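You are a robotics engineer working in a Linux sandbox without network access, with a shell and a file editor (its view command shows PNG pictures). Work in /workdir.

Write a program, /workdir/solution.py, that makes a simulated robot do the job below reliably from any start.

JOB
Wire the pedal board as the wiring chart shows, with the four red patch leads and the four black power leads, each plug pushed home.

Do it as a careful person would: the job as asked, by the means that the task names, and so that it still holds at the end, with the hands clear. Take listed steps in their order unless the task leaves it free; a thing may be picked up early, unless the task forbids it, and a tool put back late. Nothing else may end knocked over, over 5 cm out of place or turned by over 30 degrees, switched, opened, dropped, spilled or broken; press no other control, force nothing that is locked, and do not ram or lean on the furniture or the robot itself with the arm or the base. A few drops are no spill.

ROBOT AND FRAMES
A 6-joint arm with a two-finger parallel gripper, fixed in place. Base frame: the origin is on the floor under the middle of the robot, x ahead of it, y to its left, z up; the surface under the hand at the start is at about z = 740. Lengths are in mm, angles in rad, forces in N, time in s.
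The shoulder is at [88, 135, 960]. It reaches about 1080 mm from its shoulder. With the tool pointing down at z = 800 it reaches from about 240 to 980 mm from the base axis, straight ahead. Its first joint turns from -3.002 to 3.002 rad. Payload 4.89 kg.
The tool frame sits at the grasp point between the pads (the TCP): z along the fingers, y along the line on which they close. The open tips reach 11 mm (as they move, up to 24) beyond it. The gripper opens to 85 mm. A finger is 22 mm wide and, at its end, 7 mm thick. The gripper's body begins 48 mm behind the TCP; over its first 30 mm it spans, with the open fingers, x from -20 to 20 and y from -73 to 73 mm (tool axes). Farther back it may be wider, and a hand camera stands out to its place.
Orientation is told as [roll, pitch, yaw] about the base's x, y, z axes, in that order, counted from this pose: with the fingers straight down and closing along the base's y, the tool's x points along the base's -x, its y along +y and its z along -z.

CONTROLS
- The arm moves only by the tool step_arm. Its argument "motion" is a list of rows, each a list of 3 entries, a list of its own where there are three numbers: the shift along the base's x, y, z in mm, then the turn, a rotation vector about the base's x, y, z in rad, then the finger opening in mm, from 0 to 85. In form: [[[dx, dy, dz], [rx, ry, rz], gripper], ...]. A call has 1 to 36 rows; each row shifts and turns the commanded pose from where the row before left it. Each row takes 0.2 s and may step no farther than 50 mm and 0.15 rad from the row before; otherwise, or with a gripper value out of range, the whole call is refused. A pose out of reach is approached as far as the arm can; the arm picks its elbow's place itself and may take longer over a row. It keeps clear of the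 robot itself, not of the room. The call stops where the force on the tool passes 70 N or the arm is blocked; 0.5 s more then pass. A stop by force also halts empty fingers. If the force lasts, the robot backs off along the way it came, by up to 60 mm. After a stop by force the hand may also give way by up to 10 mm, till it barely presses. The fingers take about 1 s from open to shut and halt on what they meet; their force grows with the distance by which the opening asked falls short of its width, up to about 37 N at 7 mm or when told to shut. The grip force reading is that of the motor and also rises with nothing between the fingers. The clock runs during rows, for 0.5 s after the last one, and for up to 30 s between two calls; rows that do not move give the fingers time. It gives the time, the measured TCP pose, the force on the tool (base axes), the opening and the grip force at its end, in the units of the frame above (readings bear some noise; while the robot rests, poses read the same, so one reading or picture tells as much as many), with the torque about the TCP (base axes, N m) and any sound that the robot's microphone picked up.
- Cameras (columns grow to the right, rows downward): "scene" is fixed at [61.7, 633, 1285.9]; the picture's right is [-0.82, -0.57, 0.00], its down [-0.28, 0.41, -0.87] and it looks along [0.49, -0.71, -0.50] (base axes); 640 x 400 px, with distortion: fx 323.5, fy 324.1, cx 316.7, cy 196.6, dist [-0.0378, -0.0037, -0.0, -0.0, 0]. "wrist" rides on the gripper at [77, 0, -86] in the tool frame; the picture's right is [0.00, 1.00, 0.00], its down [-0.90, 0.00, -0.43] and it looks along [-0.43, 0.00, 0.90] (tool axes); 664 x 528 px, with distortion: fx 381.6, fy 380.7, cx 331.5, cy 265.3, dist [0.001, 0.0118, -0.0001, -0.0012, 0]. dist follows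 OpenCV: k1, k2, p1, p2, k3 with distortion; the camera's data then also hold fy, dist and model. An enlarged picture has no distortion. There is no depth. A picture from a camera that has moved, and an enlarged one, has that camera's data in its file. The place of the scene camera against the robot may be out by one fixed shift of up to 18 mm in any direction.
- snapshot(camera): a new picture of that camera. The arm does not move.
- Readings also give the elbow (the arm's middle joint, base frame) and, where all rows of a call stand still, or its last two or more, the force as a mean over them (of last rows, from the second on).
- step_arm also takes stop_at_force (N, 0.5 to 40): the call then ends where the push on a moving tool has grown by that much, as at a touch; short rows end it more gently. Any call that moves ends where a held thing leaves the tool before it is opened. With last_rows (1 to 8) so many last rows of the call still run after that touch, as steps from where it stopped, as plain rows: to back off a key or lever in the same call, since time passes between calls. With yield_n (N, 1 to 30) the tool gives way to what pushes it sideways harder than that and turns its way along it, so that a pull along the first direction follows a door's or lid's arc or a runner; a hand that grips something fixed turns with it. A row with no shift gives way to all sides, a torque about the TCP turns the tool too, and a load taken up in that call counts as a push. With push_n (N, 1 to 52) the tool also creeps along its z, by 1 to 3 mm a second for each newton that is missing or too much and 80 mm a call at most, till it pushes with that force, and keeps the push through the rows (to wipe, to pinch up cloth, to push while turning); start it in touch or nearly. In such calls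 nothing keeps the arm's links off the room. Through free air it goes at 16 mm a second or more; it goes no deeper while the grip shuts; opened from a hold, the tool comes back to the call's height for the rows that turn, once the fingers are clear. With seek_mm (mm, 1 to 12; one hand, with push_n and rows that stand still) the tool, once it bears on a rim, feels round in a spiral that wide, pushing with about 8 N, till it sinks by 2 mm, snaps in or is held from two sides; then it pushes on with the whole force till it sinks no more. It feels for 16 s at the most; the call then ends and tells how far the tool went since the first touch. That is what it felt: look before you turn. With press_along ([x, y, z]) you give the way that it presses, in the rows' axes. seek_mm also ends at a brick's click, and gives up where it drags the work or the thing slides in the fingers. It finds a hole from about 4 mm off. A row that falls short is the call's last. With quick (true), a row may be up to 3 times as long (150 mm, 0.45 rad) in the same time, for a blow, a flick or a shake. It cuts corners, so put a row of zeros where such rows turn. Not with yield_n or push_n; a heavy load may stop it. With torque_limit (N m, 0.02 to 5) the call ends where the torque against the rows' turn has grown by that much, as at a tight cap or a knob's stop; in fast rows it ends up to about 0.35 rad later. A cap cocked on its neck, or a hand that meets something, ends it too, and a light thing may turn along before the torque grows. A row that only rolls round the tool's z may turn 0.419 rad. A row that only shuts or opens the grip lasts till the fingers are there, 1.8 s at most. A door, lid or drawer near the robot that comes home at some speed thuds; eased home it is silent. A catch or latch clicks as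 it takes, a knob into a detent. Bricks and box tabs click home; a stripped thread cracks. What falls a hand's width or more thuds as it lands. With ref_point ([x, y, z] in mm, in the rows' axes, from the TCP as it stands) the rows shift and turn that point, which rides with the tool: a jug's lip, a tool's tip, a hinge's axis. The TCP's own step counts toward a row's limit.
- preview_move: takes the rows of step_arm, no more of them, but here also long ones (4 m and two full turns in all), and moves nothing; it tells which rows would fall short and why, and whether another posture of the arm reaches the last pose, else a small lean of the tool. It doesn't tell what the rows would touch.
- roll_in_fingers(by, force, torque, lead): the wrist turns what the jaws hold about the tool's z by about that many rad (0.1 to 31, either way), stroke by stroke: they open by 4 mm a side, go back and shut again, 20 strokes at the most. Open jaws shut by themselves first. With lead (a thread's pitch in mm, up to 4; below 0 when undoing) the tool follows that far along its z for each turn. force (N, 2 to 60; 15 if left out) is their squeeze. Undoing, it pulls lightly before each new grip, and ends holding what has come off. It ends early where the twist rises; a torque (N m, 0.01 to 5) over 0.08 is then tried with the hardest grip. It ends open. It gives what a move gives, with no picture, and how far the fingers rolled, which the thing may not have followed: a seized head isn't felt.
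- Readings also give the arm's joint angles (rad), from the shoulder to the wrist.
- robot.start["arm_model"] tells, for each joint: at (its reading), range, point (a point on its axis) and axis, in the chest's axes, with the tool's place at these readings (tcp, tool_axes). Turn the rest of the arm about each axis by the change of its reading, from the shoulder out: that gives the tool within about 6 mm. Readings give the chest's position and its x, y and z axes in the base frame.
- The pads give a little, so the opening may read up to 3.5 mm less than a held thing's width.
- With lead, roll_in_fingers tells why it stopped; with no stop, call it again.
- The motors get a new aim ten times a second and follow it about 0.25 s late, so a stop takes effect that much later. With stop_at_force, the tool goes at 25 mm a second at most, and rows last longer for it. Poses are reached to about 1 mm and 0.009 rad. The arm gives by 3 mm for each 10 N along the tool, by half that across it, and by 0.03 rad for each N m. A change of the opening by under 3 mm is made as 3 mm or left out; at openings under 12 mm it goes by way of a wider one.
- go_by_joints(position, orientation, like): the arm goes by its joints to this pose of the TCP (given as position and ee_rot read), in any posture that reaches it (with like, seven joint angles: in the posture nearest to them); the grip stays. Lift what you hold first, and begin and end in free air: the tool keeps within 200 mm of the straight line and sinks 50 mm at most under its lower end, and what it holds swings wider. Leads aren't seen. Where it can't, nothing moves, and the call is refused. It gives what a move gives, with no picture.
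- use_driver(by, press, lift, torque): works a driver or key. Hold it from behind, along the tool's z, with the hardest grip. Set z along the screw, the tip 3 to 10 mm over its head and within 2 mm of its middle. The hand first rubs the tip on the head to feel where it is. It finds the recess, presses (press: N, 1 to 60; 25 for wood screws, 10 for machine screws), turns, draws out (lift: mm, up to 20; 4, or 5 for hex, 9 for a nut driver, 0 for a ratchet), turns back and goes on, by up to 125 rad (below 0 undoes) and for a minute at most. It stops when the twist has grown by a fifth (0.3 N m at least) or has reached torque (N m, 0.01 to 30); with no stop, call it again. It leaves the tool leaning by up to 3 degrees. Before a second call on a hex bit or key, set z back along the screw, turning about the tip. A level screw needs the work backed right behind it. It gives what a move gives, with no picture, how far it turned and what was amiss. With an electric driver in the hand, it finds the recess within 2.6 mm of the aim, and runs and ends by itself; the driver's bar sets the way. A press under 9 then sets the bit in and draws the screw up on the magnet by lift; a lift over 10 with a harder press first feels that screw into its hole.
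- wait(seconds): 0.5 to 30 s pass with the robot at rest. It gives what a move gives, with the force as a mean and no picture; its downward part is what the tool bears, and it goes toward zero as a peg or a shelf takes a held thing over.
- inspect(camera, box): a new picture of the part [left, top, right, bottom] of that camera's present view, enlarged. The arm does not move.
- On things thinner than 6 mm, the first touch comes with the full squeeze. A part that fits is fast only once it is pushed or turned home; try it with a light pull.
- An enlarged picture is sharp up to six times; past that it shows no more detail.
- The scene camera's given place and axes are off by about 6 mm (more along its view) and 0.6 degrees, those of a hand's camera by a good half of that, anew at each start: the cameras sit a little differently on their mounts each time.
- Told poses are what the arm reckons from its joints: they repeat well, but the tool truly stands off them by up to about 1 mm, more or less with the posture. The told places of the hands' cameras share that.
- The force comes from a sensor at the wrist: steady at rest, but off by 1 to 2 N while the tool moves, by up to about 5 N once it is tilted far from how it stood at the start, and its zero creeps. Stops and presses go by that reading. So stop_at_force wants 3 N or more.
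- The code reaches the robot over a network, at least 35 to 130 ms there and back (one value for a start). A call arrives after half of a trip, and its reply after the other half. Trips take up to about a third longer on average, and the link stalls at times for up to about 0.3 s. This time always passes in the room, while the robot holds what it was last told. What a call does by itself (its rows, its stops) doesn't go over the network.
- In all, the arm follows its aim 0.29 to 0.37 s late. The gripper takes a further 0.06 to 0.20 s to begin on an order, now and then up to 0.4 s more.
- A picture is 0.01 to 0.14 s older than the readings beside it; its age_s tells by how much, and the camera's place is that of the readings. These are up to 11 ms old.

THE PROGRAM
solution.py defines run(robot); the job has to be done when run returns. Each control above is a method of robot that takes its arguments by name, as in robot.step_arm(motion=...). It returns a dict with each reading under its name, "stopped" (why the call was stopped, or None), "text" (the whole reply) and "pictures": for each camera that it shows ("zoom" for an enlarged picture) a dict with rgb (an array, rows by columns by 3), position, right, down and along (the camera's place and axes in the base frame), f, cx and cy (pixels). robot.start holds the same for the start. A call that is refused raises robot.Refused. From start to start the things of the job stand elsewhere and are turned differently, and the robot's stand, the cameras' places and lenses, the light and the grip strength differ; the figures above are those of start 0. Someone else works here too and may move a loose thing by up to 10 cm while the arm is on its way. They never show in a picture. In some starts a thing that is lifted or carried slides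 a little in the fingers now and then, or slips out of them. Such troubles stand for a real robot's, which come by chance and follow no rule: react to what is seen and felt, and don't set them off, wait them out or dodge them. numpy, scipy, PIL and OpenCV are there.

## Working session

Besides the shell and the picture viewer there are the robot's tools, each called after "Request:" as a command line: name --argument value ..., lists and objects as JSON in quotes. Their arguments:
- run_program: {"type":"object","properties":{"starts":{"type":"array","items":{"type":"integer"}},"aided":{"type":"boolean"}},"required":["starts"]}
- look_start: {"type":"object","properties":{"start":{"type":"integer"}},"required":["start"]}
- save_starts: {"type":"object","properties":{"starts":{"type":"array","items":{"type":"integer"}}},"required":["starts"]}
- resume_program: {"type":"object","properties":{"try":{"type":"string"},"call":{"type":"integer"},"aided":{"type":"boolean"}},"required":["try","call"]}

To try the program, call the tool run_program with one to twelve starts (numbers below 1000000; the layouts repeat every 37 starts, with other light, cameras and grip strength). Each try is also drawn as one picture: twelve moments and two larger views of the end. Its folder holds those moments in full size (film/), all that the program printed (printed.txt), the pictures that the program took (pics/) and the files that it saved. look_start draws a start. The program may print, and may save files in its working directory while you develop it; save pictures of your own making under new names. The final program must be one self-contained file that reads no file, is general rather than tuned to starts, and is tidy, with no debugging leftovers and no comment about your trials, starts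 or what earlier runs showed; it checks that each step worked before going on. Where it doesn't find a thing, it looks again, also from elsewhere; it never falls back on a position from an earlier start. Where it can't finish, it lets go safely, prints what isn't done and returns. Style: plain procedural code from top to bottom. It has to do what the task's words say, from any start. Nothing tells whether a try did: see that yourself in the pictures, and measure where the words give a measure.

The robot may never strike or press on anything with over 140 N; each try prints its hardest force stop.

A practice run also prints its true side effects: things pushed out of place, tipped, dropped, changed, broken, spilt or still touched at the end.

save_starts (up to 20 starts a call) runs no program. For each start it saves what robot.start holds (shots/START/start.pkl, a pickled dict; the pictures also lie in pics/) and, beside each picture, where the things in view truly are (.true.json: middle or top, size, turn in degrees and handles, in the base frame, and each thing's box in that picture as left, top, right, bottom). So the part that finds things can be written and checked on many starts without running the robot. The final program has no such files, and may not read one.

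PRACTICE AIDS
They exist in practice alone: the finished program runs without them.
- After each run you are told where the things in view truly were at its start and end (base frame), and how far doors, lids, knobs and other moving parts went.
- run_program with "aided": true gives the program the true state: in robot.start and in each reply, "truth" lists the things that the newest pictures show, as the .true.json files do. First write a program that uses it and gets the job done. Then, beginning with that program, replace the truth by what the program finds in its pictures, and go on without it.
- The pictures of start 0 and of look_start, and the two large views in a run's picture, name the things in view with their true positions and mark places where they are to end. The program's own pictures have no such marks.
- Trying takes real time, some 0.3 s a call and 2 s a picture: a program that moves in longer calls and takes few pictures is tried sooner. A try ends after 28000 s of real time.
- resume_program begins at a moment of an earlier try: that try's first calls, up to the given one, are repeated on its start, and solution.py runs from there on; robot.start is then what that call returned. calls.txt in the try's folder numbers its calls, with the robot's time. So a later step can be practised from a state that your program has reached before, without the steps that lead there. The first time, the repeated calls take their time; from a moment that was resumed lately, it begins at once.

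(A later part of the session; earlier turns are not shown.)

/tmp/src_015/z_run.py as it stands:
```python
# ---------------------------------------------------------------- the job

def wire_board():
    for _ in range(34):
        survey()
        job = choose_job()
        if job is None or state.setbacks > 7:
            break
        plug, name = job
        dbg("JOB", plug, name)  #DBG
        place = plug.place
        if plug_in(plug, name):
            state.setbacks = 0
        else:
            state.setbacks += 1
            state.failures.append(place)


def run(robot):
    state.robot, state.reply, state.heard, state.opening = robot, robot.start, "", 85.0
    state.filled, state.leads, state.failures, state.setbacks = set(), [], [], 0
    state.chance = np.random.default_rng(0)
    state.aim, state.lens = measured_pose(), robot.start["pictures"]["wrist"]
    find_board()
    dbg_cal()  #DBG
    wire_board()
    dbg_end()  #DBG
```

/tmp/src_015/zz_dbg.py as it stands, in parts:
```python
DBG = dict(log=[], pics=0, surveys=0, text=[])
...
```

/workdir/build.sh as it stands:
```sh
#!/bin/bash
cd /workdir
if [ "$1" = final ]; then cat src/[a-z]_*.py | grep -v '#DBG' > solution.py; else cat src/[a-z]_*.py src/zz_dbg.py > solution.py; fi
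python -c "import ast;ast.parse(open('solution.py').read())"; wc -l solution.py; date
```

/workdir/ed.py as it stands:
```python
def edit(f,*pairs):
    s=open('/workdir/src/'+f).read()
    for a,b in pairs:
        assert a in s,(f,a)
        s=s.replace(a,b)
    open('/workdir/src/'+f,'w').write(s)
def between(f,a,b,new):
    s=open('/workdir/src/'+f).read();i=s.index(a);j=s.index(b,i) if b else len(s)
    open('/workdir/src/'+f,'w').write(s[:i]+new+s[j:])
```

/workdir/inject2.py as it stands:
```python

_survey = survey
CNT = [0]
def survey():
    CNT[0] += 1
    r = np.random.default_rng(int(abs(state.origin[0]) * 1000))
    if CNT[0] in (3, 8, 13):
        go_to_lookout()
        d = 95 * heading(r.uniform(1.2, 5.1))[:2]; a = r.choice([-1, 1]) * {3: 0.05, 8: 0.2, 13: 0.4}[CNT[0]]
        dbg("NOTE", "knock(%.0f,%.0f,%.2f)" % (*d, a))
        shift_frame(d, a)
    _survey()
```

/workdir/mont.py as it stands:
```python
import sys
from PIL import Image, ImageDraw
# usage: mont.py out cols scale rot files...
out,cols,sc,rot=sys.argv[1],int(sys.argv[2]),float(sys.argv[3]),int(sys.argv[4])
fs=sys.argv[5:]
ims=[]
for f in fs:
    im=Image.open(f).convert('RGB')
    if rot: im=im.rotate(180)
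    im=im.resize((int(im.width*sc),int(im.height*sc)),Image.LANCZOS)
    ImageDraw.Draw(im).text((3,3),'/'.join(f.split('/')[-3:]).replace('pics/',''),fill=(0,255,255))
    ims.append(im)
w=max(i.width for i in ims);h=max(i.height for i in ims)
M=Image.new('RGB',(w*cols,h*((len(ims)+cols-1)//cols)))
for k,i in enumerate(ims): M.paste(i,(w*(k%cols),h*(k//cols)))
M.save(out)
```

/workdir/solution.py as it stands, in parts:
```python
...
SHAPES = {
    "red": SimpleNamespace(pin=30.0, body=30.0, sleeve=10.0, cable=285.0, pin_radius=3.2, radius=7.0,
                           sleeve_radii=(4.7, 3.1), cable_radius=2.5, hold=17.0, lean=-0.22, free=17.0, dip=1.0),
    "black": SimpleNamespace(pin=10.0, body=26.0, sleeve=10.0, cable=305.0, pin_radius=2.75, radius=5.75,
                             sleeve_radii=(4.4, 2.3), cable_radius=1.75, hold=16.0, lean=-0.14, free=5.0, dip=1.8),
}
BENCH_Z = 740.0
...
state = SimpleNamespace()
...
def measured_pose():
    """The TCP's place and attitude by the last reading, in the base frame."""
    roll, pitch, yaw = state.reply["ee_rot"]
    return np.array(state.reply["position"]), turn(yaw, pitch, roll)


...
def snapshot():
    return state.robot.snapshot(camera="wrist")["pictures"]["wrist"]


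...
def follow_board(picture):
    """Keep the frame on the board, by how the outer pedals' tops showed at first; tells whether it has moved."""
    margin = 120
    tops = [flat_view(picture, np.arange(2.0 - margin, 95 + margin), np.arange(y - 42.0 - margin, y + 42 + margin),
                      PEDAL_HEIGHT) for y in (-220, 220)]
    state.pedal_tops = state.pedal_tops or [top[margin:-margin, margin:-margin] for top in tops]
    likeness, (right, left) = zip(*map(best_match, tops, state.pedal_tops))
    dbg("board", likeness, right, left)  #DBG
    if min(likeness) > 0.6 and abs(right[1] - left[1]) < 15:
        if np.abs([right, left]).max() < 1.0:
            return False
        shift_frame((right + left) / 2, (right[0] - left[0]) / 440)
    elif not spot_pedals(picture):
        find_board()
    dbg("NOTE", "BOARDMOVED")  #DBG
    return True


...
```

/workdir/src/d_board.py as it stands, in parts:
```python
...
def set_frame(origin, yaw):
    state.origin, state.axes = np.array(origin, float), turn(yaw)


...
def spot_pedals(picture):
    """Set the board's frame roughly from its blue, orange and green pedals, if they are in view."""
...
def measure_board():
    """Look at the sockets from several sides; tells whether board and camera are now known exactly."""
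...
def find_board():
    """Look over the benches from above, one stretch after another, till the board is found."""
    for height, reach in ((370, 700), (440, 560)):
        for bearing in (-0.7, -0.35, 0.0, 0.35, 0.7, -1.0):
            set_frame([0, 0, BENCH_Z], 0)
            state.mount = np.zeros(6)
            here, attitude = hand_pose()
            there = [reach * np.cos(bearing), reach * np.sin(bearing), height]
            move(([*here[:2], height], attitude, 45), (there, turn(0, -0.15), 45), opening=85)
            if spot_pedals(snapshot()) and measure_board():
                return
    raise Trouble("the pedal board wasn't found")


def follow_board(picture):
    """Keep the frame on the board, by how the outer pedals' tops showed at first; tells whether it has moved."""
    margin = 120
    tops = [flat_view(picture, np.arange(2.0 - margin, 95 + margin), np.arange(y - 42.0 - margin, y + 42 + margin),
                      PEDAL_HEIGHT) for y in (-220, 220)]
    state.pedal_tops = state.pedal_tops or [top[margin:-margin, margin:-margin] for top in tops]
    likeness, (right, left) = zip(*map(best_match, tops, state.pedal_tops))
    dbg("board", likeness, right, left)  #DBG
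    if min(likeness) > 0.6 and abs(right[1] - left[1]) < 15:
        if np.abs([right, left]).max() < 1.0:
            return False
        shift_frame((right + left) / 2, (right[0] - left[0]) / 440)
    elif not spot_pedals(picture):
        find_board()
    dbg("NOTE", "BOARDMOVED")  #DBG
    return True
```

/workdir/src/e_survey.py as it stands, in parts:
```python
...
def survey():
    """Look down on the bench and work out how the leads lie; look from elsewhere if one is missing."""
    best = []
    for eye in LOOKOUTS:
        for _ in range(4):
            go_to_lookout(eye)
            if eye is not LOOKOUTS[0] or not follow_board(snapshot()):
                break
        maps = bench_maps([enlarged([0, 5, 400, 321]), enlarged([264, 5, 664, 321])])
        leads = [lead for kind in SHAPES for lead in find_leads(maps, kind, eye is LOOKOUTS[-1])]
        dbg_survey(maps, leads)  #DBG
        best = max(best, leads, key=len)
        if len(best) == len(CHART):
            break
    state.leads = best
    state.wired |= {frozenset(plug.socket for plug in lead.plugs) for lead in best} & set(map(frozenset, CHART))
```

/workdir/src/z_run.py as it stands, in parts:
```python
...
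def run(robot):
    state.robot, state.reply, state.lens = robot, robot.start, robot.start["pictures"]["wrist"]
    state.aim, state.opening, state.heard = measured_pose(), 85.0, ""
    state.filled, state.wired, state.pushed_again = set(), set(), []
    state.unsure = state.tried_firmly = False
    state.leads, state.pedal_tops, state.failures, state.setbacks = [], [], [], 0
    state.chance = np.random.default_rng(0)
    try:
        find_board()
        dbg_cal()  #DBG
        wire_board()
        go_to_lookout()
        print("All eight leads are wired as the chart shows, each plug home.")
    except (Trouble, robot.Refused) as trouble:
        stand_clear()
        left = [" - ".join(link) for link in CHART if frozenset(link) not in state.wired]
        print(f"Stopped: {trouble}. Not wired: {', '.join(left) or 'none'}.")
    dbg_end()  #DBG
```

```bash
cd /workdir && f(){ awk -v t=$2 '$4=="snapshot" && $2>=t {printf "runs/028_start'$1'/pics/%03d_wrist.png ",$1; exit}' runs/028_start$1/calls.txt; }; python mont.py /tmp/m.png 3 0.6 1 $(f 111 121) $(f 111 373) $(f 111 645) $(f 113 120) $(f 113 380) $(f 125 594)
```

```text
Traceback (most recent call last):
  File "/workdir/mont.py", line 8, in <module>
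    im=Image.open(f).convert('RGB')
       ~~~~~~~~~~^^^
FileNotFoundError: [Errno 2] No such file or directory: 'runs/028_start111/pics/067_wrist.png'
```

View /tmp/m.png

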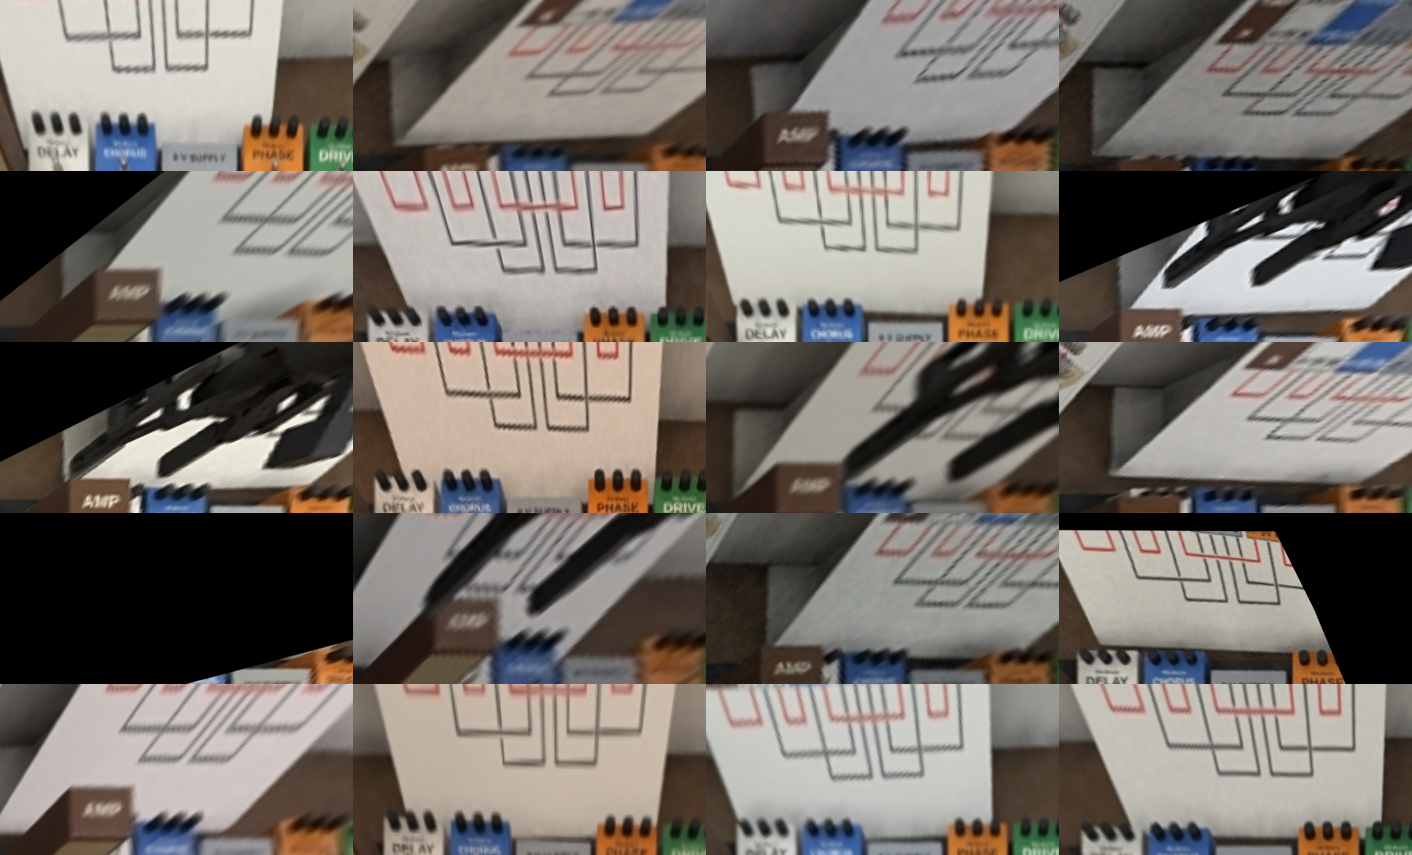

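```bash
cd /workdir && python - <<'EOF'
import glob,os,subprocess
out=[]
for s,t in ((111,121),(111,373),(111,645),(113,120),(113,380),(125,594)):
    d='runs/028_start%d'%s
    sn=[float(l.split()[1]) for l in open(d+'/calls.txt') if 'snapshot' in l]
    fs=sorted(glob.glob(d+'/pics/*_wrist.png'),key=lambda f:int(os.path.basename(f).split('_')[0]))[1:]
    out.append(fs[next(i for i,x in enumerate(sn) if x>=t)])
subprocess.run(['python','mont.py','/tmp/m.png','3','0.6','1']+out)
EOF
```

```text
(no output)
```

View /tmp/m.png

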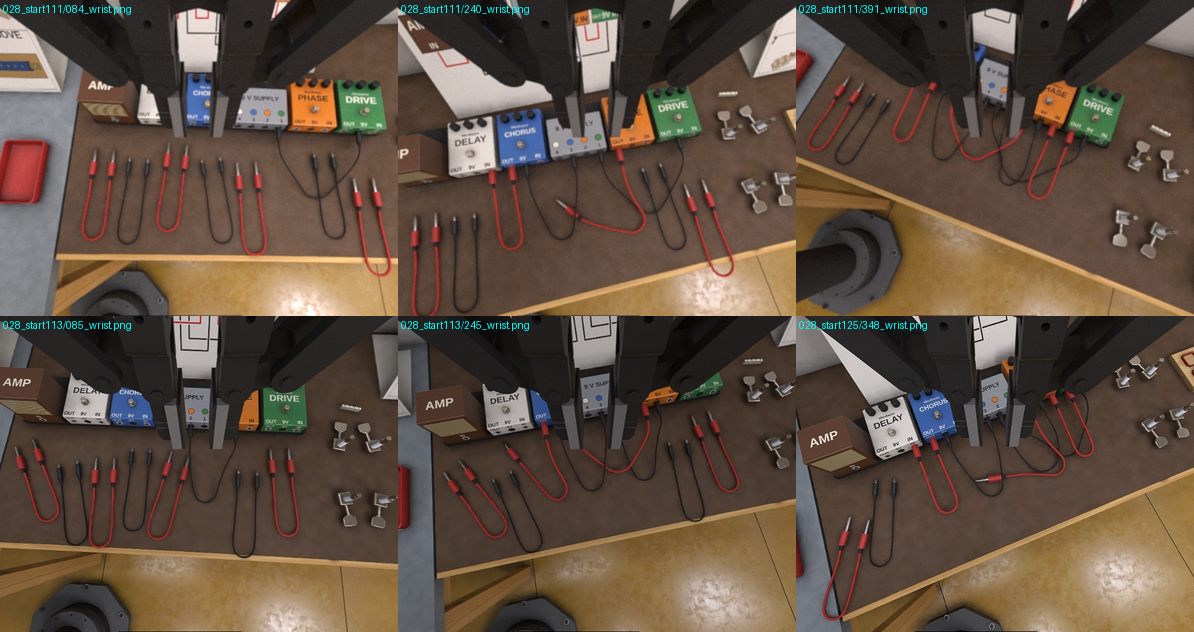

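```bash
cd /workdir && python - <<'EOF'
from ed import *
edit('d_board.py',('''    for height, reach in ((370, 700), (440, 560)):
''','''    level, mount = state.origin[2], state.mount
    for height, reach in ((370, 700), (440, 560)):
'''),
('''            set_frame([0, 0, BENCH_Z], 0)
            state.mount = np.zeros(6)
''','''            set_frame([0, 0, level], 0)
            state.mount = mount
'''),
('spot_pedals(snapshot()) and measure_board():','spot_pedals(snapshot()) and (state.pedal_tops or measure_board()):'),
('''    elif not spot_pedals(picture):
''','''    else:
'''),
('till the board is found."""','till the board is found; measure it once."""'))
edit('e_survey.py',('for _ in range(4):\n            go_to_lookout','for _ in range(6):\n            go_to_lookout'))
edit('z_run.py',('''    state.chance = np.random.default_rng(0)
''','''    state.chance, state.mount = np.random.default_rng(0), np.zeros(6)
    set_frame([0, 0, BENCH_Z], 0)
'''),("Not wired: {","Not seen to be wired: {"))
EOF
./build.sh; cat inject2.py >> solution.py; python -c "import solution"
```

```text
1309 solution.py
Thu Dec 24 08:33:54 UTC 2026
```

Request:
run_program --starts '[111,125]'

```text
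start 111: the program ran to its end; ended at 794 s after 435 calls; force stops 0; side effects: none; picture: runs/029_start111/film.png
truly, at the start (base frame, mm): red patch lead middle [440.0, -735.0, 743.0]; red patch plug middle [542.0, -754.0, 747.0], turned -89.0 degrees; red patch plug middle [541.0, -712.0, 747.0], turned -89.0 degrees; black power lead middle [515.0, -656.0, 742.0]; black power plug middle [612.0, -673.0, 746.0], turned -88.0 degrees; black power plug middle [611.0, -631.0, 746.0], turned -88.0 degrees; black power lead middle [521.0, -579.0, 742.0]; black power plug middle [620.0, -588.0, 746.0], turned -83.0 degrees; black power plug middle [615.0, -546.0, 746.0], turned -83.0 degrees; red patch lead middle [475.0, -483.0, 743.0]; red patch plug middle [577.0, -497.0, 747.0], turned -86.0 degrees; red patch plug middle [575.0, -455.0, 747.0], turned -86.0 degrees; black power lead middle [502.0, -411.0, 742.0]; black power plug middle [601.0, -418.0, 746.0], turned -82.0 degrees; black power plug middle [595.0, -376.0, 746.0], turned -82.0 degrees; red patch lead middle [520.0, -304.0, 743.0]
truly, at the end (base frame, mm): red patch lead middle [574.0, -661.0, 765.0]; red patch plug middle [674.0, -687.0, 775.0], turned -92.0 degrees; red patch plug middle [675.0, -645.0, 775.0], turned -92.0 degrees; black power lead middle [581.0, -578.0, 760.0]; black power plug middle [668.0, -614.0, 775.0], turned -92.0 degrees; black power plug middle [673.0, -513.0, 775.0], turned -91.0 degrees; black power lead middle [583.0, -617.0, 762.0]; black power plug middle [664.0, -717.0, 775.0], turned -93.0 degrees; black power plug middle [671.0, -543.0, 775.0], turned -92.0 degrees; red patch lead middle [591.0, -494.0, 762.0]; red patch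 plug middle [678.0, -583.0, 775.0], turned -93.0 degrees; red patch plug middle [685.0, -413.0, 775.0], turned -92.0 degrees; black power lead middle [583.0, -428.0, 759.0]; black power plug middle [674.0, -483.0, 775.0], turned -93.0 degrees; black power plug middle [678.0, -382.0, 775.0], turned -92.0 degrees; red patch lead middle [588.0, -327.0, 764.0]
All eight leads are wired as the chart shows, each plug home.

start 125: the program ran to its end; ended at 899 s after 476 calls; force stops 0; side effects: none; picture: runs/029_start125/film.png
truly, at the start (base frame, mm): red patch lead middle [546.0, -743.0, 743.0]; red patch plug middle [648.0, -727.0, 747.0], turned -69.0 degrees; red patch plug middle [633.0, -688.0, 747.0], turned -70.0 degrees; black power lead middle [502.0, -530.0, 742.0]; black power plug middle [585.0, -583.0, 746.0], turned -110.0 degrees; black power plug middle [600.0, -544.0, 746.0], turned -110.0 degrees; black power lead middle [581.0, -523.0, 743.0]; black power plug middle [669.0, -558.0, 746.0], turned -104.0 degrees; black power plug middle [679.0, -517.0, 746.0], turned -104.0 degrees; red patch lead middle [530.0, -446.0, 743.0]; red patch plug middle [633.0, -444.0, 747.0], turned -77.0 degrees; red patch plug middle [624.0, -403.0, 747.0], turned -77.0 degrees; black power lead middle [565.0, -339.0, 742.0]; black power plug middle [662.0, -360.0, 746.0], turned -90.0 degrees; black power plug middle [662.0, -318.0, 746.0], turned -90.0 degrees; red patch lead middle [554.0, -288.0, 744.0]
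truly, at the end (base frame, mm): red patch lead middle [635.0, -626.0, 764.0]; red patch plug middle [737.0, -646.0, 775.0], turned -89.0 degrees; red patch plug middle [736.0, -604.0, 775.0], turned -89.0 degrees; black power lead middle [644.0, -594.0, 758.0]; black power plug middle [729.0, -677.0, 775.0], turned -90.0 degrees; black power plug middle [727.0, -502.0, 775.0], turned -89.0 degrees; black power lead middle [635.0, -529.0, 757.0]; black power plug middle [728.0, -573.0, 775.0], turned -90.0 degrees; black power plug middle [727.0, -472.0, 775.0], turned -89.0 degrees; red patch lead middle [644.0, -459.0, 762.0]; red patch plug middle [736.0, -542.0, 775.0], turned -90.0 degrees; red patch plug middle [734.0, -372.0, 775.0], turned -89.0 degrees; black power lead middle [633.0, -398.0, 758.0]; black power plug middle [726.0, -442.0, 775.0], turned -89.0 degrees; black power plug middle [725.0, -341.0, 775.0], turned -89.0 degrees; red patch lead middle [632.0, -291.0, 764.0]
All eight leads are wired as the chart shows, each plug home.
```

```bash
cd /workdir && python summ.py 029 | sed 's/BOARDMOVED/BM/g' | cut -c1-420; ./build.sh final; awk 'length>120{print FILENAME": "FNR": "$0}' solution.py; python -m pyflakes solution.py 2>&1 | head; grep -n -i -e dbg -e 'start [0-9]' -e trial -e todo -e 'open(' -e pickle solution.py; python - <<'EOF'
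import ast,re
s=open('/workdir/solution.py').read();t=ast.parse(s)
names=[n.name for n in t.body if isinstance(n,(ast.FunctionDef,ast.ClassDef))]+[x.id for n in t.body if isinstance(n,ast.Assign) for x in n.targets if isinstance(x,ast.Name)]
print('unused top:',[n for n in names if len(re.findall(r'\b'+n+r'\b',s))<2])
for f in ast.walk(t):
    if isinstance(f,ast.FunctionDef):
        st={n.id for n in ast.walk(f) if isinstance(n,ast.Name) and isinstance(n.ctx,ast.Store)}|{a.arg for a in f.args.args}
        ld={n.id for n in ast.walk(f) if isinstance(n,ast.Name) and isinstance(n.ctx,ast.Load)}
        if st-ld-{'_'}:print(f.name,st-ld-{'_'})
print(sorted(set(re.findall(r'state\.(\w+)',s))))
print(repr(s[-120:]), len(re.findall(r'\n\n\n\n',s)))
EOF
```

```text
029_start111  0:Su3/s 1:Ch9/s/knock(-18,-93,-0.05)/BM/BM 2:Dr9/s 3:Su1/s 4:PhO+ 5:ChI/sw+ 6:Su2/s/knock(-78,54,-0.20)/BM/BM 7:Ph9/s 8:ChO+ 9:DeI+ 10:PhI+ 11:DrO+/knock(19,-93,0.40)/BM/BM 12:Su4+ 13:De9/s-1+/BM 14:DeO+ 15:AmI+ END16 OK
029_start125  0:Su2/s 1:Ph9/s/knock(-95,-6,-0.05)/BM/BM 2:Dr9/s-3+/BM 3:Su1/s 4:PhI+ 5:DrO+ 6:Su3+/knock(-95,-9,0.20)/BM/BM 7:Ch9/s 8:ChO+ 9:DeI/sw/s-9+ 10:PhO/sw+ 11:ChI/sw/blk10/knock(11,-94,-0.40)/BM/BM/BM 12:ChI/ASIDE 13:ChI/SIDE+ 14:Su4/s-1+ 15:De9/s 16:DeO+ 17:AmI+ END16 OK
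1235 solution.py
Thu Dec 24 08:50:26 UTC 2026
solution.py: 393:     maps["red body"] = np.maximum(maps["red body"], 0.7 * cv2.dilate(maps["black"], None) * cv2.dilate(maps["red"], disc))
solution.py: 394:     maps["black body"] = np.maximum(maps["black"], 0.7 * cv2.dilate(maps["red"], None) * cv2.dilate(maps["black"], disc))
python3.13: No module named pyflakes
unused top: []
['aim', 'axes', 'bench_colour', 'chance', 'failures', 'filled', 'front_edge', 'heard', 'leads', 'left_edge', 'lens', 'mount', 'opening', 'origin', 'pedal_tops', 'pushed_again', 'reply', 'robot', 'setbacks', 'tried_firmly', 'unsure', 'wired']
'et(link) not in state.wired]\n        print(f"Stopped: {trouble}. Not seen to be wired: {\', \'.join(left) or \'none\'}.")\n\n\n' 0
```

```bash
cd /workdir && python - <<'EOF'
from ed import *
between('e_survey.py','''    maps["red body"] = np.maximum(maps["red"], dark''','''    maps["black cable"]''','''    for kind, other in itertools.permutations(SHAPES):
        crossed = 0.7 * cv2.dilate(maps[other], None) * cv2.dilate(maps[kind], disc)
        maps[kind + " body"] = np.maximum(maps[kind], crossed)
    maps["red body"] = np.maximum(maps["red body"], dark * cv2.morphologyEx(maps["red"], cv2.MORPH_CLOSE, disc))
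''')
between('z_run.py','def run(robot):','    try:','''def begin(robot):
    """Set up what is kept in mind during the job."""
    state.robot, state.reply, state.lens = robot, robot.start, robot.start["pictures"]["wrist"]
    state.aim, state.opening = measured_pose(), 85.0    # what the arm and the fingers were last told
    state.heard = ""                # plugs snap as they go home and pop as they come out
    state.mount = np.zeros(6)       # the hand camera's shift and turn on its mount
    state.pedal_tops = []           # how the outer pedals looked when the board was measured
    state.leads = []                # the leads as last seen
    state.filled = set()            # sockets with a plug in them
    state.wired = set()             # links of the chart that a lead was seen to join
    state.pushed_again = []         # sockets whose plug stood out and was pushed on
    state.failures = []             # places of plugs that didn't get into their socket
    state.setbacks = 0              # rounds since a plug last went in; the more, the more the grasps are varied
    state.unsure = False            # whether a plug may be stuck short of home
    state.tried_firmly = False      # whether the last plug was gripped to be plugged in, not to be moved aside
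    state.chance = np.random.default_rng(0)
    set_frame([0, 0, BENCH_Z], 0)


def run(robot):
    begin(robot)
''')
EOF
cat > build.sh <<'EOF'
#!/bin/bash
cd /workdir
if [ "$1" = final ]; then cat src/[a-z]_*.py | grep -v '#DBG' | python -c "import sys;print(sys.stdin.read().rstrip())" > solution.py; else cat src/[a-z]_*.py src/zz_dbg.py > solution.py; fi
python -c "import ast;ast.parse(open('solution.py').read())"; wc -l solution.py; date
EOF
./build.sh final; awk 'length>120{print FNR": "$0}' solution.py; python -c "import solution"; grep -n -A8 "A plug's body goes on under" solution.py; sed -n '/^def enter_socket/,/^def plug_in/p' solution.py; sed -n '/the job$/,$p' solution.py | tail -n 22; md5sum solution.py
```

```text
1247 solution.py
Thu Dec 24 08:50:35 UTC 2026
390:    # A plug's body goes on under a cable of the other colour that lies across it.
391-    dark = soft_step((0.1 - level) / 0.15)
392-    for kind, other in itertools.permutations(SHAPES):
393-        crossed = 0.7 * cv2.dilate(maps[other], None) * cv2.dilate(maps[kind], disc)
394-        maps[kind + " body"] = np.maximum(maps[kind], crossed)
395-    maps["red body"] = np.maximum(maps["red body"], dark * cv2.morphologyEx(maps["red"], cv2.MORPH_CLOSE, disc))
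396-    maps["black cable"] = np.maximum(np.maximum(maps["black"], dark_line), 0.55 * cv2.dilate(maps["red"], None))
397-    maps["red cable"] = np.maximum(maps["red"], 0.4 * maps["black"])
398-    for kind in SHAPES:
def enter_socket(held, name):
    """Bring the pin of a held plug into a socket; gives the hand's pose for the plug at home, or None."""
    shape = shape_for(name)
    home, attitude = hand_for(held, socket_place(name) + shape.dip * UP)
    mouth = home - [shape.pin, 0, 0]
    state.heard = ""
    feel_along((mouth - [4, 0, 0], attitude))
    move((mouth + [5, 0, 0], attitude, 1.5), stop_at_force=5)
    if 3.5 < hand_pose()[0][0] - mouth[0] < 0.7 * shape.free:
        move((mouth + [shape.free, 0, 0], attitude, 3), stop_at_force=11)
    if hand_pose()[0][0] < mouth[0] + 0.7 * shape.free:
        move(rest=3, push_n=16, seek_mm=5, press_along=state.axes[:, 0].tolist())
        state.aim = measured_pose()
        x, y, z = hand_pose()[0]
        if x < mouth[0] + 0.8 * shape.free and "snap" not in state.heard:
            state.unsure = not move(([mouth[0] - 10, y, z], attitude, 3), stop_at_force=20)
            feel_along(([mouth[0] - 10, y, z + CARRY_HEIGHT - SOCKET_HEIGHT], attitude))
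            return None
        home[1:] = y, z
    return home, attitude


def recover_aim():
    """After a push that was stopped, work out where the arm aims from the force that it still bears."""
    move(rest=2)
    place, attitude = measured_pose()
    state.aim = place - GIVE * felt_force()[0] * state.axes[:, 0], attitude


def push_home(name, home, attitude):
    """Push a held plug on till it snaps in, and let go; if it binds, back off and push at a slightly other angle."""
    shape = shape_for(name)
    for force, lift, pitch in ((20, 0, 0), (22, 0.3, 0), (24, 0.6, 0.02), (27, -0.6, -0.015), (32, 0.8, 0)):
        if "snap" in state.heard:
            break
        start, facing = max(hand_pose()[0][0] - home[0] - 5, 4 - shape.pin), turn(0, pitch) @ attitude
        if not move((home + [start, 0, lift], facing, 3), (home + [0.7 + GIVE * force, 0, lift], facing, 4),
                    rest=2, stop_at_force=force):
            recover_aim()
        home[1:] = hand_pose()[0][1:]
    move((hand_pose()[0] + [GIVE * 20, 0, 0], attitude, 2), rest=2)
    move((*hand_pose(), 5))
    state.filled.add(name)
    state.unsure = "snap" not in state.heard
    state.heard = ""
    let_go(shape.radius)


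def plug_in(plug, name):
    state.filled = set()            # sockets with a plug in them
    state.wired = set()             # links of the chart that a lead was seen to join
    state.pushed_again = []         # sockets whose plug stood out and was pushed on
    state.failures = []             # places of plugs that didn't get into their socket
    state.setbacks = 0              # rounds since a plug last went in; the more, the more the grasps are varied
    state.unsure = False            # whether a plug may be stuck short of home
    state.tried_firmly = False      # whether the last plug was gripped to be plugged in, not to be moved aside
    state.chance = np.random.default_rng(0)
    set_frame([0, 0, BENCH_Z], 0)


def run(robot):
    begin(robot)
    try:
        find_board()
        wire_board()
        go_to_lookout()
        print("All eight leads are wired as the chart shows, each plug home.")
    except (Trouble, robot.Refused) as trouble:
        stand_clear()
        left = [" - ".join(link) for link in CHART if frozenset(link) not in state.wired]
        print(f"Stopped: {trouble}. Not seen to be wired: {', '.join(left) or 'none'}.")
a149b83c801cde9582a4f81af5d14f46  solution.py
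```

Request:
run_program --starts '[20,21,22,23,24,25,26]'

```text
start 20: the program ran to its end; ended at 874 s after 442 calls; force stops 0; side effects: none; picture: runs/030_start20/film.png
truly, at the start (base frame, mm): red patch lead middle [211.0, -558.0, 743.0]; red patch plug middle [304.0, -605.0, 747.0], turned -105.0 degrees; red patch plug middle [315.0, -565.0, 747.0], turned -106.0 degrees; black power lead middle [329.0, -460.0, 742.0]; black power plug middle [394.0, -535.0, 746.0], turned -127.0 degrees; black power plug middle [419.0, -501.0, 746.0], turned -127.0 degrees; black power lead middle [373.0, -386.0, 742.0]; black power plug middle [430.0, -467.0, 746.0], turned -132.0 degrees; black power plug middle [459.0, -436.0, 746.0], turned -132.0 degrees; red patch lead middle [461.0, -331.0, 743.0]; red patch plug middle [509.0, -423.0, 747.0], turned -141.0 degrees; red patch plug middle [541.0, -397.0, 747.0], turned -141.0 degrees; black power lead middle [479.0, -261.0, 742.0]; black power plug middle [539.0, -340.0, 746.0], turned -130.0 degrees; black power plug middle [567.0, -308.0, 746.0], turned -130.0 degrees; red patch lead middle [556.0, -193.0, 743.0]
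truly, at the end (base frame, mm): red patch lead middle [390.0, -518.0, 765.0]; red patch plug middle [448.0, -604.0, 775.0], turned -134.0 degrees; red patch plug middle [477.0, -574.0, 775.0], turned -134.0 degrees; black power lead middle [452.0, -459.0, 760.0]; black power plug middle [493.0, -545.0, 775.0], turned -134.0 degrees; black power plug middle [563.0, -473.0, 775.0], turned -133.0 degrees; black power lead middle [429.0, -495.0, 758.0]; black power plug middle [421.0, -620.0, 775.0], turned -135.0 degrees; black power plug middle [542.0, -494.0, 775.0], turned -134.0 degrees; red patch lead middle [515.0, -404.0, 763.0]; red patch plug middle [521.0, -529.0, 775.0], turned -135.0 degrees; red patch plug middle [638.0, -407.0, 775.0], turned -133.0 degrees; black power lead middle [552.0, -349.0, 758.0]; black power plug middle [584.0, -451.0, 775.0], turned -134.0 degrees; black power plug middle [654.0, -378.0, 775.0], turned -134.0 degrees; red patch lead middle [622.0, -277.0, 764.0]
All eight leads are wired as the chart shows, each plug home.

start 21: the program ran to its end; ended at 35 s after 25 calls; force stops 0; side effects: none; picture: runs/030_start21/film.png
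truly, at the start (base frame, mm): red patch lead middle [-25.0, -773.0, 743.0]; red patch plug middle [56.0, -838.0, 747.0], turned -141.0 degrees; black power lead middle [62.0, -747.0, 742.0]; black power lead middle [114.0, -684.0, 742.0]; red patch lead middle [137.0, -620.0, 743.0]; red patch plug middle [204.0, -699.0, 747.0], turned -128.0 degrees; red patch plug middle [230.0, -666.0, 747.0], turned -128.0 degrees; black power lead middle [218.0, -529.0, 742.0]; black power plug middle [267.0, -615.0, 746.0], turned -139.0 degrees; black power plug middle [298.0, -587.0, 746.0], turned -139.0 degrees; red patch lead middle [280.0, -497.0, 743.0]; red patch plug middle [339.0, -582.0, 747.0], turned -133.0 degrees; red patch plug middle [368.0, -552.0, 747.0], turned -133.0 degrees; black power lead middle [346.0, -453.0, 742.0]; black power plug middle [400.0, -536.0, 746.0], turned -135.0 degrees; black power plug middle [430.0, -506.0, 746.0], turned -135.0 degrees
truly, at the end (base frame, mm): red patch plug middle [56.0, -838.0, 747.0], turned -141.0 degrees; black power lead middle [62.0, -747.0, 742.0]; black power lead middle [114.0, -684.0, 742.0]; black power plug middle [198.0, -738.0, 746.0], turned -135.0 degrees; red patch lead middle [137.0, -620.0, 743.0]; red patch plug middle [204.0, -699.0, 747.0], turned -128.0 degrees; red patch plug middle [230.0, -666.0, 747.0], turned -128.0 degrees; black power lead middle [218.0, -529.0, 742.0]; black power plug middle [267.0, -615.0, 746.0], turned -139.0 degrees; black power plug middle [298.0, -587.0, 746.0], turned -139.0 degrees; red patch lead middle [280.0, -497.0, 743.0]; red patch plug middle [339.0, -582.0, 747.0], turned -133.0 degrees; red patch plug middle [368.0, -552.0, 747.0], turned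 -133.0 degrees; black power lead middle [346.0, -453.0, 742.0]; black power plug middle [400.0, -536.0, 746.0], turned -135.0 degrees; black power plug middle [430.0, -506.0, 746.0], turned -135.0 degrees
Stopped: the pedal board wasn't found. Not seen to be wired: DRIVE OUT - PHASE IN, PHASE OUT - CHORUS IN, CHORUS OUT - DELAY IN, DELAY OUT - AMP IN, SUPPLY 1 - DRIVE 9V, SUPPLY 2 - PHASE 9V, SUPPLY 3 - CHORUS 9V, SUPPLY 4 - DELAY 9V.

start 22: the program ran to its end; ended at 836 s after 431 calls; force stops 0; side effects: none; picture: runs/030_start22/film.png
truly, at the start (base frame, mm): red patch lead middle [550.0, -614.0, 743.0]; red patch plug middle [653.0, -602.0, 747.0], turned -95.0 degrees; black power lead middle [551.0, -536.0, 742.0]; black power plug middle [646.0, -506.0, 746.0], turned -85.0 degrees; black power lead middle [525.0, -464.0, 742.0]; black power plug middle [624.0, -464.0, 746.0], turned -78.0 degrees; black power plug middle [616.0, -423.0, 746.0], turned -78.0 degrees; red patch lead middle [539.0, -352.0, 743.0]; red patch plug middle [638.0, -383.0, 747.0], turned -96.0 degrees; red patch plug middle [642.0, -341.0, 747.0], turned -96.0 degrees; black power lead middle [565.0, -289.0, 742.0]; black power plug middle [662.0, -310.0, 746.0], turned -90.0 degrees; black power plug middle [662.0, -268.0, 746.0], turned -90.0 degrees; red patch lead middle [555.0, -222.0, 743.0]; red patch plug middle [658.0, -238.0, 747.0], turned -88.0 degrees; red patch plug middle [656.0, -196.0, 747.0], turned -88.0 degrees
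truly, at the end (base frame, mm): red patch lead middle [614.0, -571.0, 759.0]; red patch plug middle [713.0, -596.0, 775.0], turned -92.0 degrees; red patch plug middle [715.0, -554.0, 775.0], turned -92.0 degrees; black power lead middle [627.0, -504.0, 763.0]; black power plug middle [707.0, -523.0, 775.0], turned -91.0 degrees; black power plug middle [710.0, -422.0, 775.0], turned -91.0 degrees; black power lead middle [622.0, -531.0, 762.0]; black power plug middle [704.0, -626.0, 775.0], turned -93.0 degrees; black power plug middle [709.0, -452.0, 775.0], turned -92.0 degrees; red patch lead middle [628.0, -405.0, 764.0]; red patch plug middle [717.0, -492.0, 775.0], turned -92.0 degrees; red patch plug middle [722.0, -322.0, 775.0], turned -91.0 degrees; black power lead middle [619.0, -338.0, 759.0]; black power plug middle [711.0, -392.0, 775.0], turned -92.0 degrees; black power plug middle [714.0, -291.0, 775.0], turned -92.0 degrees; red patch lead middle [623.0, -237.0, 764.0]
All eight leads are wired as the chart shows, each plug home.

start 23: the program ran to its end; ended at 899 s after 440 calls; force stops 0; side effects: none; picture: runs/030_start23/film.png
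truly, at the start (base frame, mm): red patch lead middle [503.0, -706.0, 743.0]; red patch plug middle [602.0, -736.0, 747.0], turned -95.0 degrees; red patch plug middle [606.0, -695.0, 747.0], turned -95.0 degrees; black power lead middle [452.0, -581.0, 742.0]; black power plug middle [549.0, -601.0, 746.0], turned -89.0 degrees; black power plug middle [549.0, -559.0, 746.0], turned -89.0 degrees; black power lead middle [523.0, -581.0, 743.0]; black power plug middle [618.0, -600.0, 746.0], turned -89.0 degrees; black power plug middle [618.0, -558.0, 746.0], turned -89.0 degrees; red patch lead middle [456.0, -473.0, 743.0]; red patch plug middle [558.0, -491.0, 747.0], turned -89.0 degrees; red patch plug middle [557.0, -449.0, 747.0], turned -89.0 degrees; black power lead middle [478.0, -409.0, 742.0]; black power plug middle [577.0, -413.0, 746.0], turned -80.0 degrees; black power plug middle [570.0, -372.0, 746.0], turned -80.0 degrees; red patch lead middle [495.0, -309.0, 743.0]
truly, at the end (base frame, mm): red patch lead middle [577.0, -671.0, 761.0]; red patch plug middle [676.0, -697.0, 775.0], turned -92.0 degrees; red patch plug middle [678.0, -655.0, 775.0], turned -92.0 degrees; black power lead middle [579.0, -570.0, 758.0]; black power plug middle [671.0, -623.0, 775.0], turned -92.0 degrees; black power plug middle [674.0, -522.0, 775.0], turned -92.0 degrees; black power lead middle [584.0, -636.0, 764.0]; black power plug middle [667.0, -727.0, 775.0], turned -93.0 degrees; black power plug middle [673.0, -552.0, 775.0], turned -92.0 degrees; red patch lead middle [592.0, -505.0, 764.0]; red patch plug middle [680.0, -592.0, 775.0], turned -93.0 degrees; red patch plug middle [686.0, -423.0, 775.0], turned -92.0 degrees; black power lead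 middle [584.0, -441.0, 760.0]; black power plug middle [675.0, -492.0, 775.0], turned -92.0 degrees; black power plug middle [679.0, -392.0, 775.0], turned -92.0 degrees; red patch lead middle [588.0, -337.0, 764.0]
All eight leads are wired as the chart shows, each plug home.

start 24: the program ran to its end; ended at 1362 s after 709 calls; force stops 0; side effects: none; picture: runs/030_start24/film.png
truly, at the start (base frame, mm): red patch lead middle [473.0, -807.0, 743.0]; red patch plug middle [575.0, -788.0, 747.0], turned -68.0 degrees; red patch plug middle [559.0, -749.0, 747.0], turned -68.0 degrees; black power lead middle [507.0, -685.0, 742.0]; black power plug middle [603.0, -708.0, 746.0], turned -91.0 degrees; black power plug middle [604.0, -666.0, 746.0], turned -91.0 degrees; black power lead middle [500.0, -606.0, 742.0]; black power plug middle [597.0, -630.0, 746.0], turned -92.0 degrees; black power plug middle [598.0, -588.0, 746.0], turned -92.0 degrees; red patch lead middle [503.0, -519.0, 743.0]; red patch plug middle [605.0, -539.0, 747.0], turned -89.0 degrees; red patch plug middle [604.0, -497.0, 747.0], turned -89.0 degrees; black power lead middle [506.0, -458.0, 742.0]; black power plug middle [605.0, -461.0, 746.0], turned -79.0 degrees; black power plug middle [597.0, -419.0, 746.0], turned -79.0 degrees; red patch lead middle [502.0, -356.0, 743.0]
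truly, at the end (base frame, mm): red patch lead middle [581.0, -725.0, 764.0]; red patch plug middle [683.0, -742.0, 775.0], turned -87.0 degrees; red patch plug middle [681.0, -700.0, 775.0], turned -87.0 degrees; black power lead middle [576.0, -627.0, 757.0]; black power plug middle [671.0, -669.0, 775.0], turned -87.0 degrees; black power plug middle [666.0, -569.0, 775.0], turned -87.0 degrees; black power lead middle [586.0, -690.0, 760.0]; black power plug middle [676.0, -773.0, 775.0], turned -88.0 degrees; black power plug middle [668.0, -599.0, 775.0], turned -87.0 degrees; red patch lead middle [583.0, -558.0, 763.0]; red patch plug middle [678.0, -638.0, 775.0], turned -88.0 degrees; red patch plug middle [670.0, -468.0, 775.0], turned -87.0 degrees; black power lead middle [569.0, -494.0, 759.0]; black power plug middle [665.0, -538.0, 775.0], turned -88.0 degrees; black power plug middle [660.0, -438.0, 775.0], turned -87.0 degrees; red patch lead middle [573.0, -371.0, 762.0]
All eight leads are wired as the chart shows, each plug home.

start 25: the program ran to its end; ended at 819 s after 420 calls; force stops 0; side effects: none; picture: runs/030_start25/film.png
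truly, at the start (base frame, mm): red patch lead middle [502.0, -666.0, 743.0]; red patch plug middle [604.0, -648.0, 747.0], turned -68.0 degrees; red patch plug middle [589.0, -609.0, 747.0], turned -68.0 degrees; black power lead middle [581.0, -580.0, 742.0]; black power plug middle [680.0, -566.0, 746.0], turned -67.0 degrees; black power plug middle [664.0, -527.0, 746.0], turned -67.0 degrees; black power lead middle [511.0, -475.0, 742.0]; black power plug middle [610.0, -468.0, 746.0], turned -74.0 degrees; black power plug middle [598.0, -428.0, 746.0], turned -74.0 degrees; red patch lead middle [573.0, -395.0, 743.0]; red patch plug middle [677.0, -393.0, 747.0], turned -77.0 degrees; red patch plug middle [667.0, -352.0, 747.0], turned -77.0 degrees; black power lead middle [520.0, -300.0, 742.0]; black power plug middle [619.0, -307.0, 746.0], turned -82.0 degrees; black power plug middle [613.0, -266.0, 746.0], turned -82.0 degrees; red patch lead middle [565.0, -199.0, 744.0]
truly, at the end (base frame, mm): red patch lead middle [635.0, -576.0, 764.0]; red patch plug middle [736.0, -599.0, 775.0], turned -91.0 degrees; red patch plug middle [737.0, -557.0, 775.0], turned -91.0 degrees; black power lead middle [643.0, -539.0, 758.0]; black power plug middle [727.0, -630.0, 775.0], turned -92.0 degrees; black power plug middle [730.0, -455.0, 775.0], turned -90.0 degrees; black power lead middle [636.0, -475.0, 758.0]; black power plug middle [729.0, -526.0, 775.0], turned -91.0 degrees; black power plug middle [730.0, -425.0, 775.0], turned -90.0 degrees; red patch lead middle [648.0, -410.0, 763.0]; red patch plug middle [737.0, -495.0, 775.0], turned -91.0 degrees; red patch plug middle [739.0, -325.0, 775.0], turned -90.0 degrees; black power lead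 middle [637.0, -345.0, 759.0]; black power plug middle [730.0, -395.0, 775.0], turned -91.0 degrees; black power plug middle [732.0, -294.0, 775.0], turned -91.0 degrees; red patch lead middle [639.0, -241.0, 764.0]
All eight leads are wired as the chart shows, each plug home.

start 26: the program ran to its end; ended at 789 s after 414 calls; force stops 0; side effects: none; picture: runs/030_start26/film.png
truly, at the start (base frame, mm): red patch lead middle [231.0, -587.0, 743.0]; red patch plug middle [325.0, -633.0, 747.0], turned -103.0 degrees; red patch plug middle [334.0, -592.0, 747.0], turned -103.0 degrees; black power lead middle [329.0, -369.0, 743.0]; black power plug middle [333.0, -471.0, 746.0], turned -171.0 degrees; black power plug middle [359.0, -457.0, 746.0], turned -172.0 degrees; black power lead middle [402.0, -407.0, 742.0]; black power plug middle [455.0, -492.0, 746.0], turned -139.0 degrees; black power plug middle [484.0, -463.0, 746.0], turned -134.0 degrees; red patch lead middle [445.0, -344.0, 743.0]; red patch plug middle [499.0, -432.0, 747.0], turned -137.0 degrees; red patch plug middle [530.0, -404.0, 747.0], turned -137.0 degrees; black power lead middle [515.0, -275.0, 742.0]; black power plug middle [558.0, -364.0, 746.0], turned -142.0 degrees; black power plug middle [591.0, -339.0, 746.0], turned -142.0 degrees; red patch lead middle [553.0, -231.0, 743.0]
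truly, at the end (base frame, mm): red patch lead middle [387.0, -511.0, 765.0]; red patch plug middle [444.0, -597.0, 775.0], turned -134.0 degrees; red patch plug middle [473.0, -567.0, 775.0], turned -134.0 degrees; black power lead middle [458.0, -436.0, 760.0]; black power plug middle [489.0, -539.0, 775.0], turned -134.0 degrees; black power plug middle [558.0, -466.0, 775.0], turned -134.0 degrees; black power lead middle [416.0, -492.0, 758.0]; black power plug middle [417.0, -614.0, 775.0], turned -134.0 degrees; black power plug middle [538.0, -488.0, 775.0], turned -133.0 degrees; red patch lead middle [509.0, -399.0, 762.0]; red patch plug middle [516.0, -522.0, 775.0], turned -134.0 degrees; red patch plug middle [633.0, -400.0, 775.0], turned -133.0 degrees; black power lead middle [599.0, -300.0, 758.0]; black power plug middle [600.0, -422.0, 775.0], turned -134.0 degrees; black power plug middle [721.0, -296.0, 775.0], turned -133.0 degrees; red patch lead middle [618.0, -269.0, 764.0]
All eight leads are wired as the chart shows, each plug home.
```

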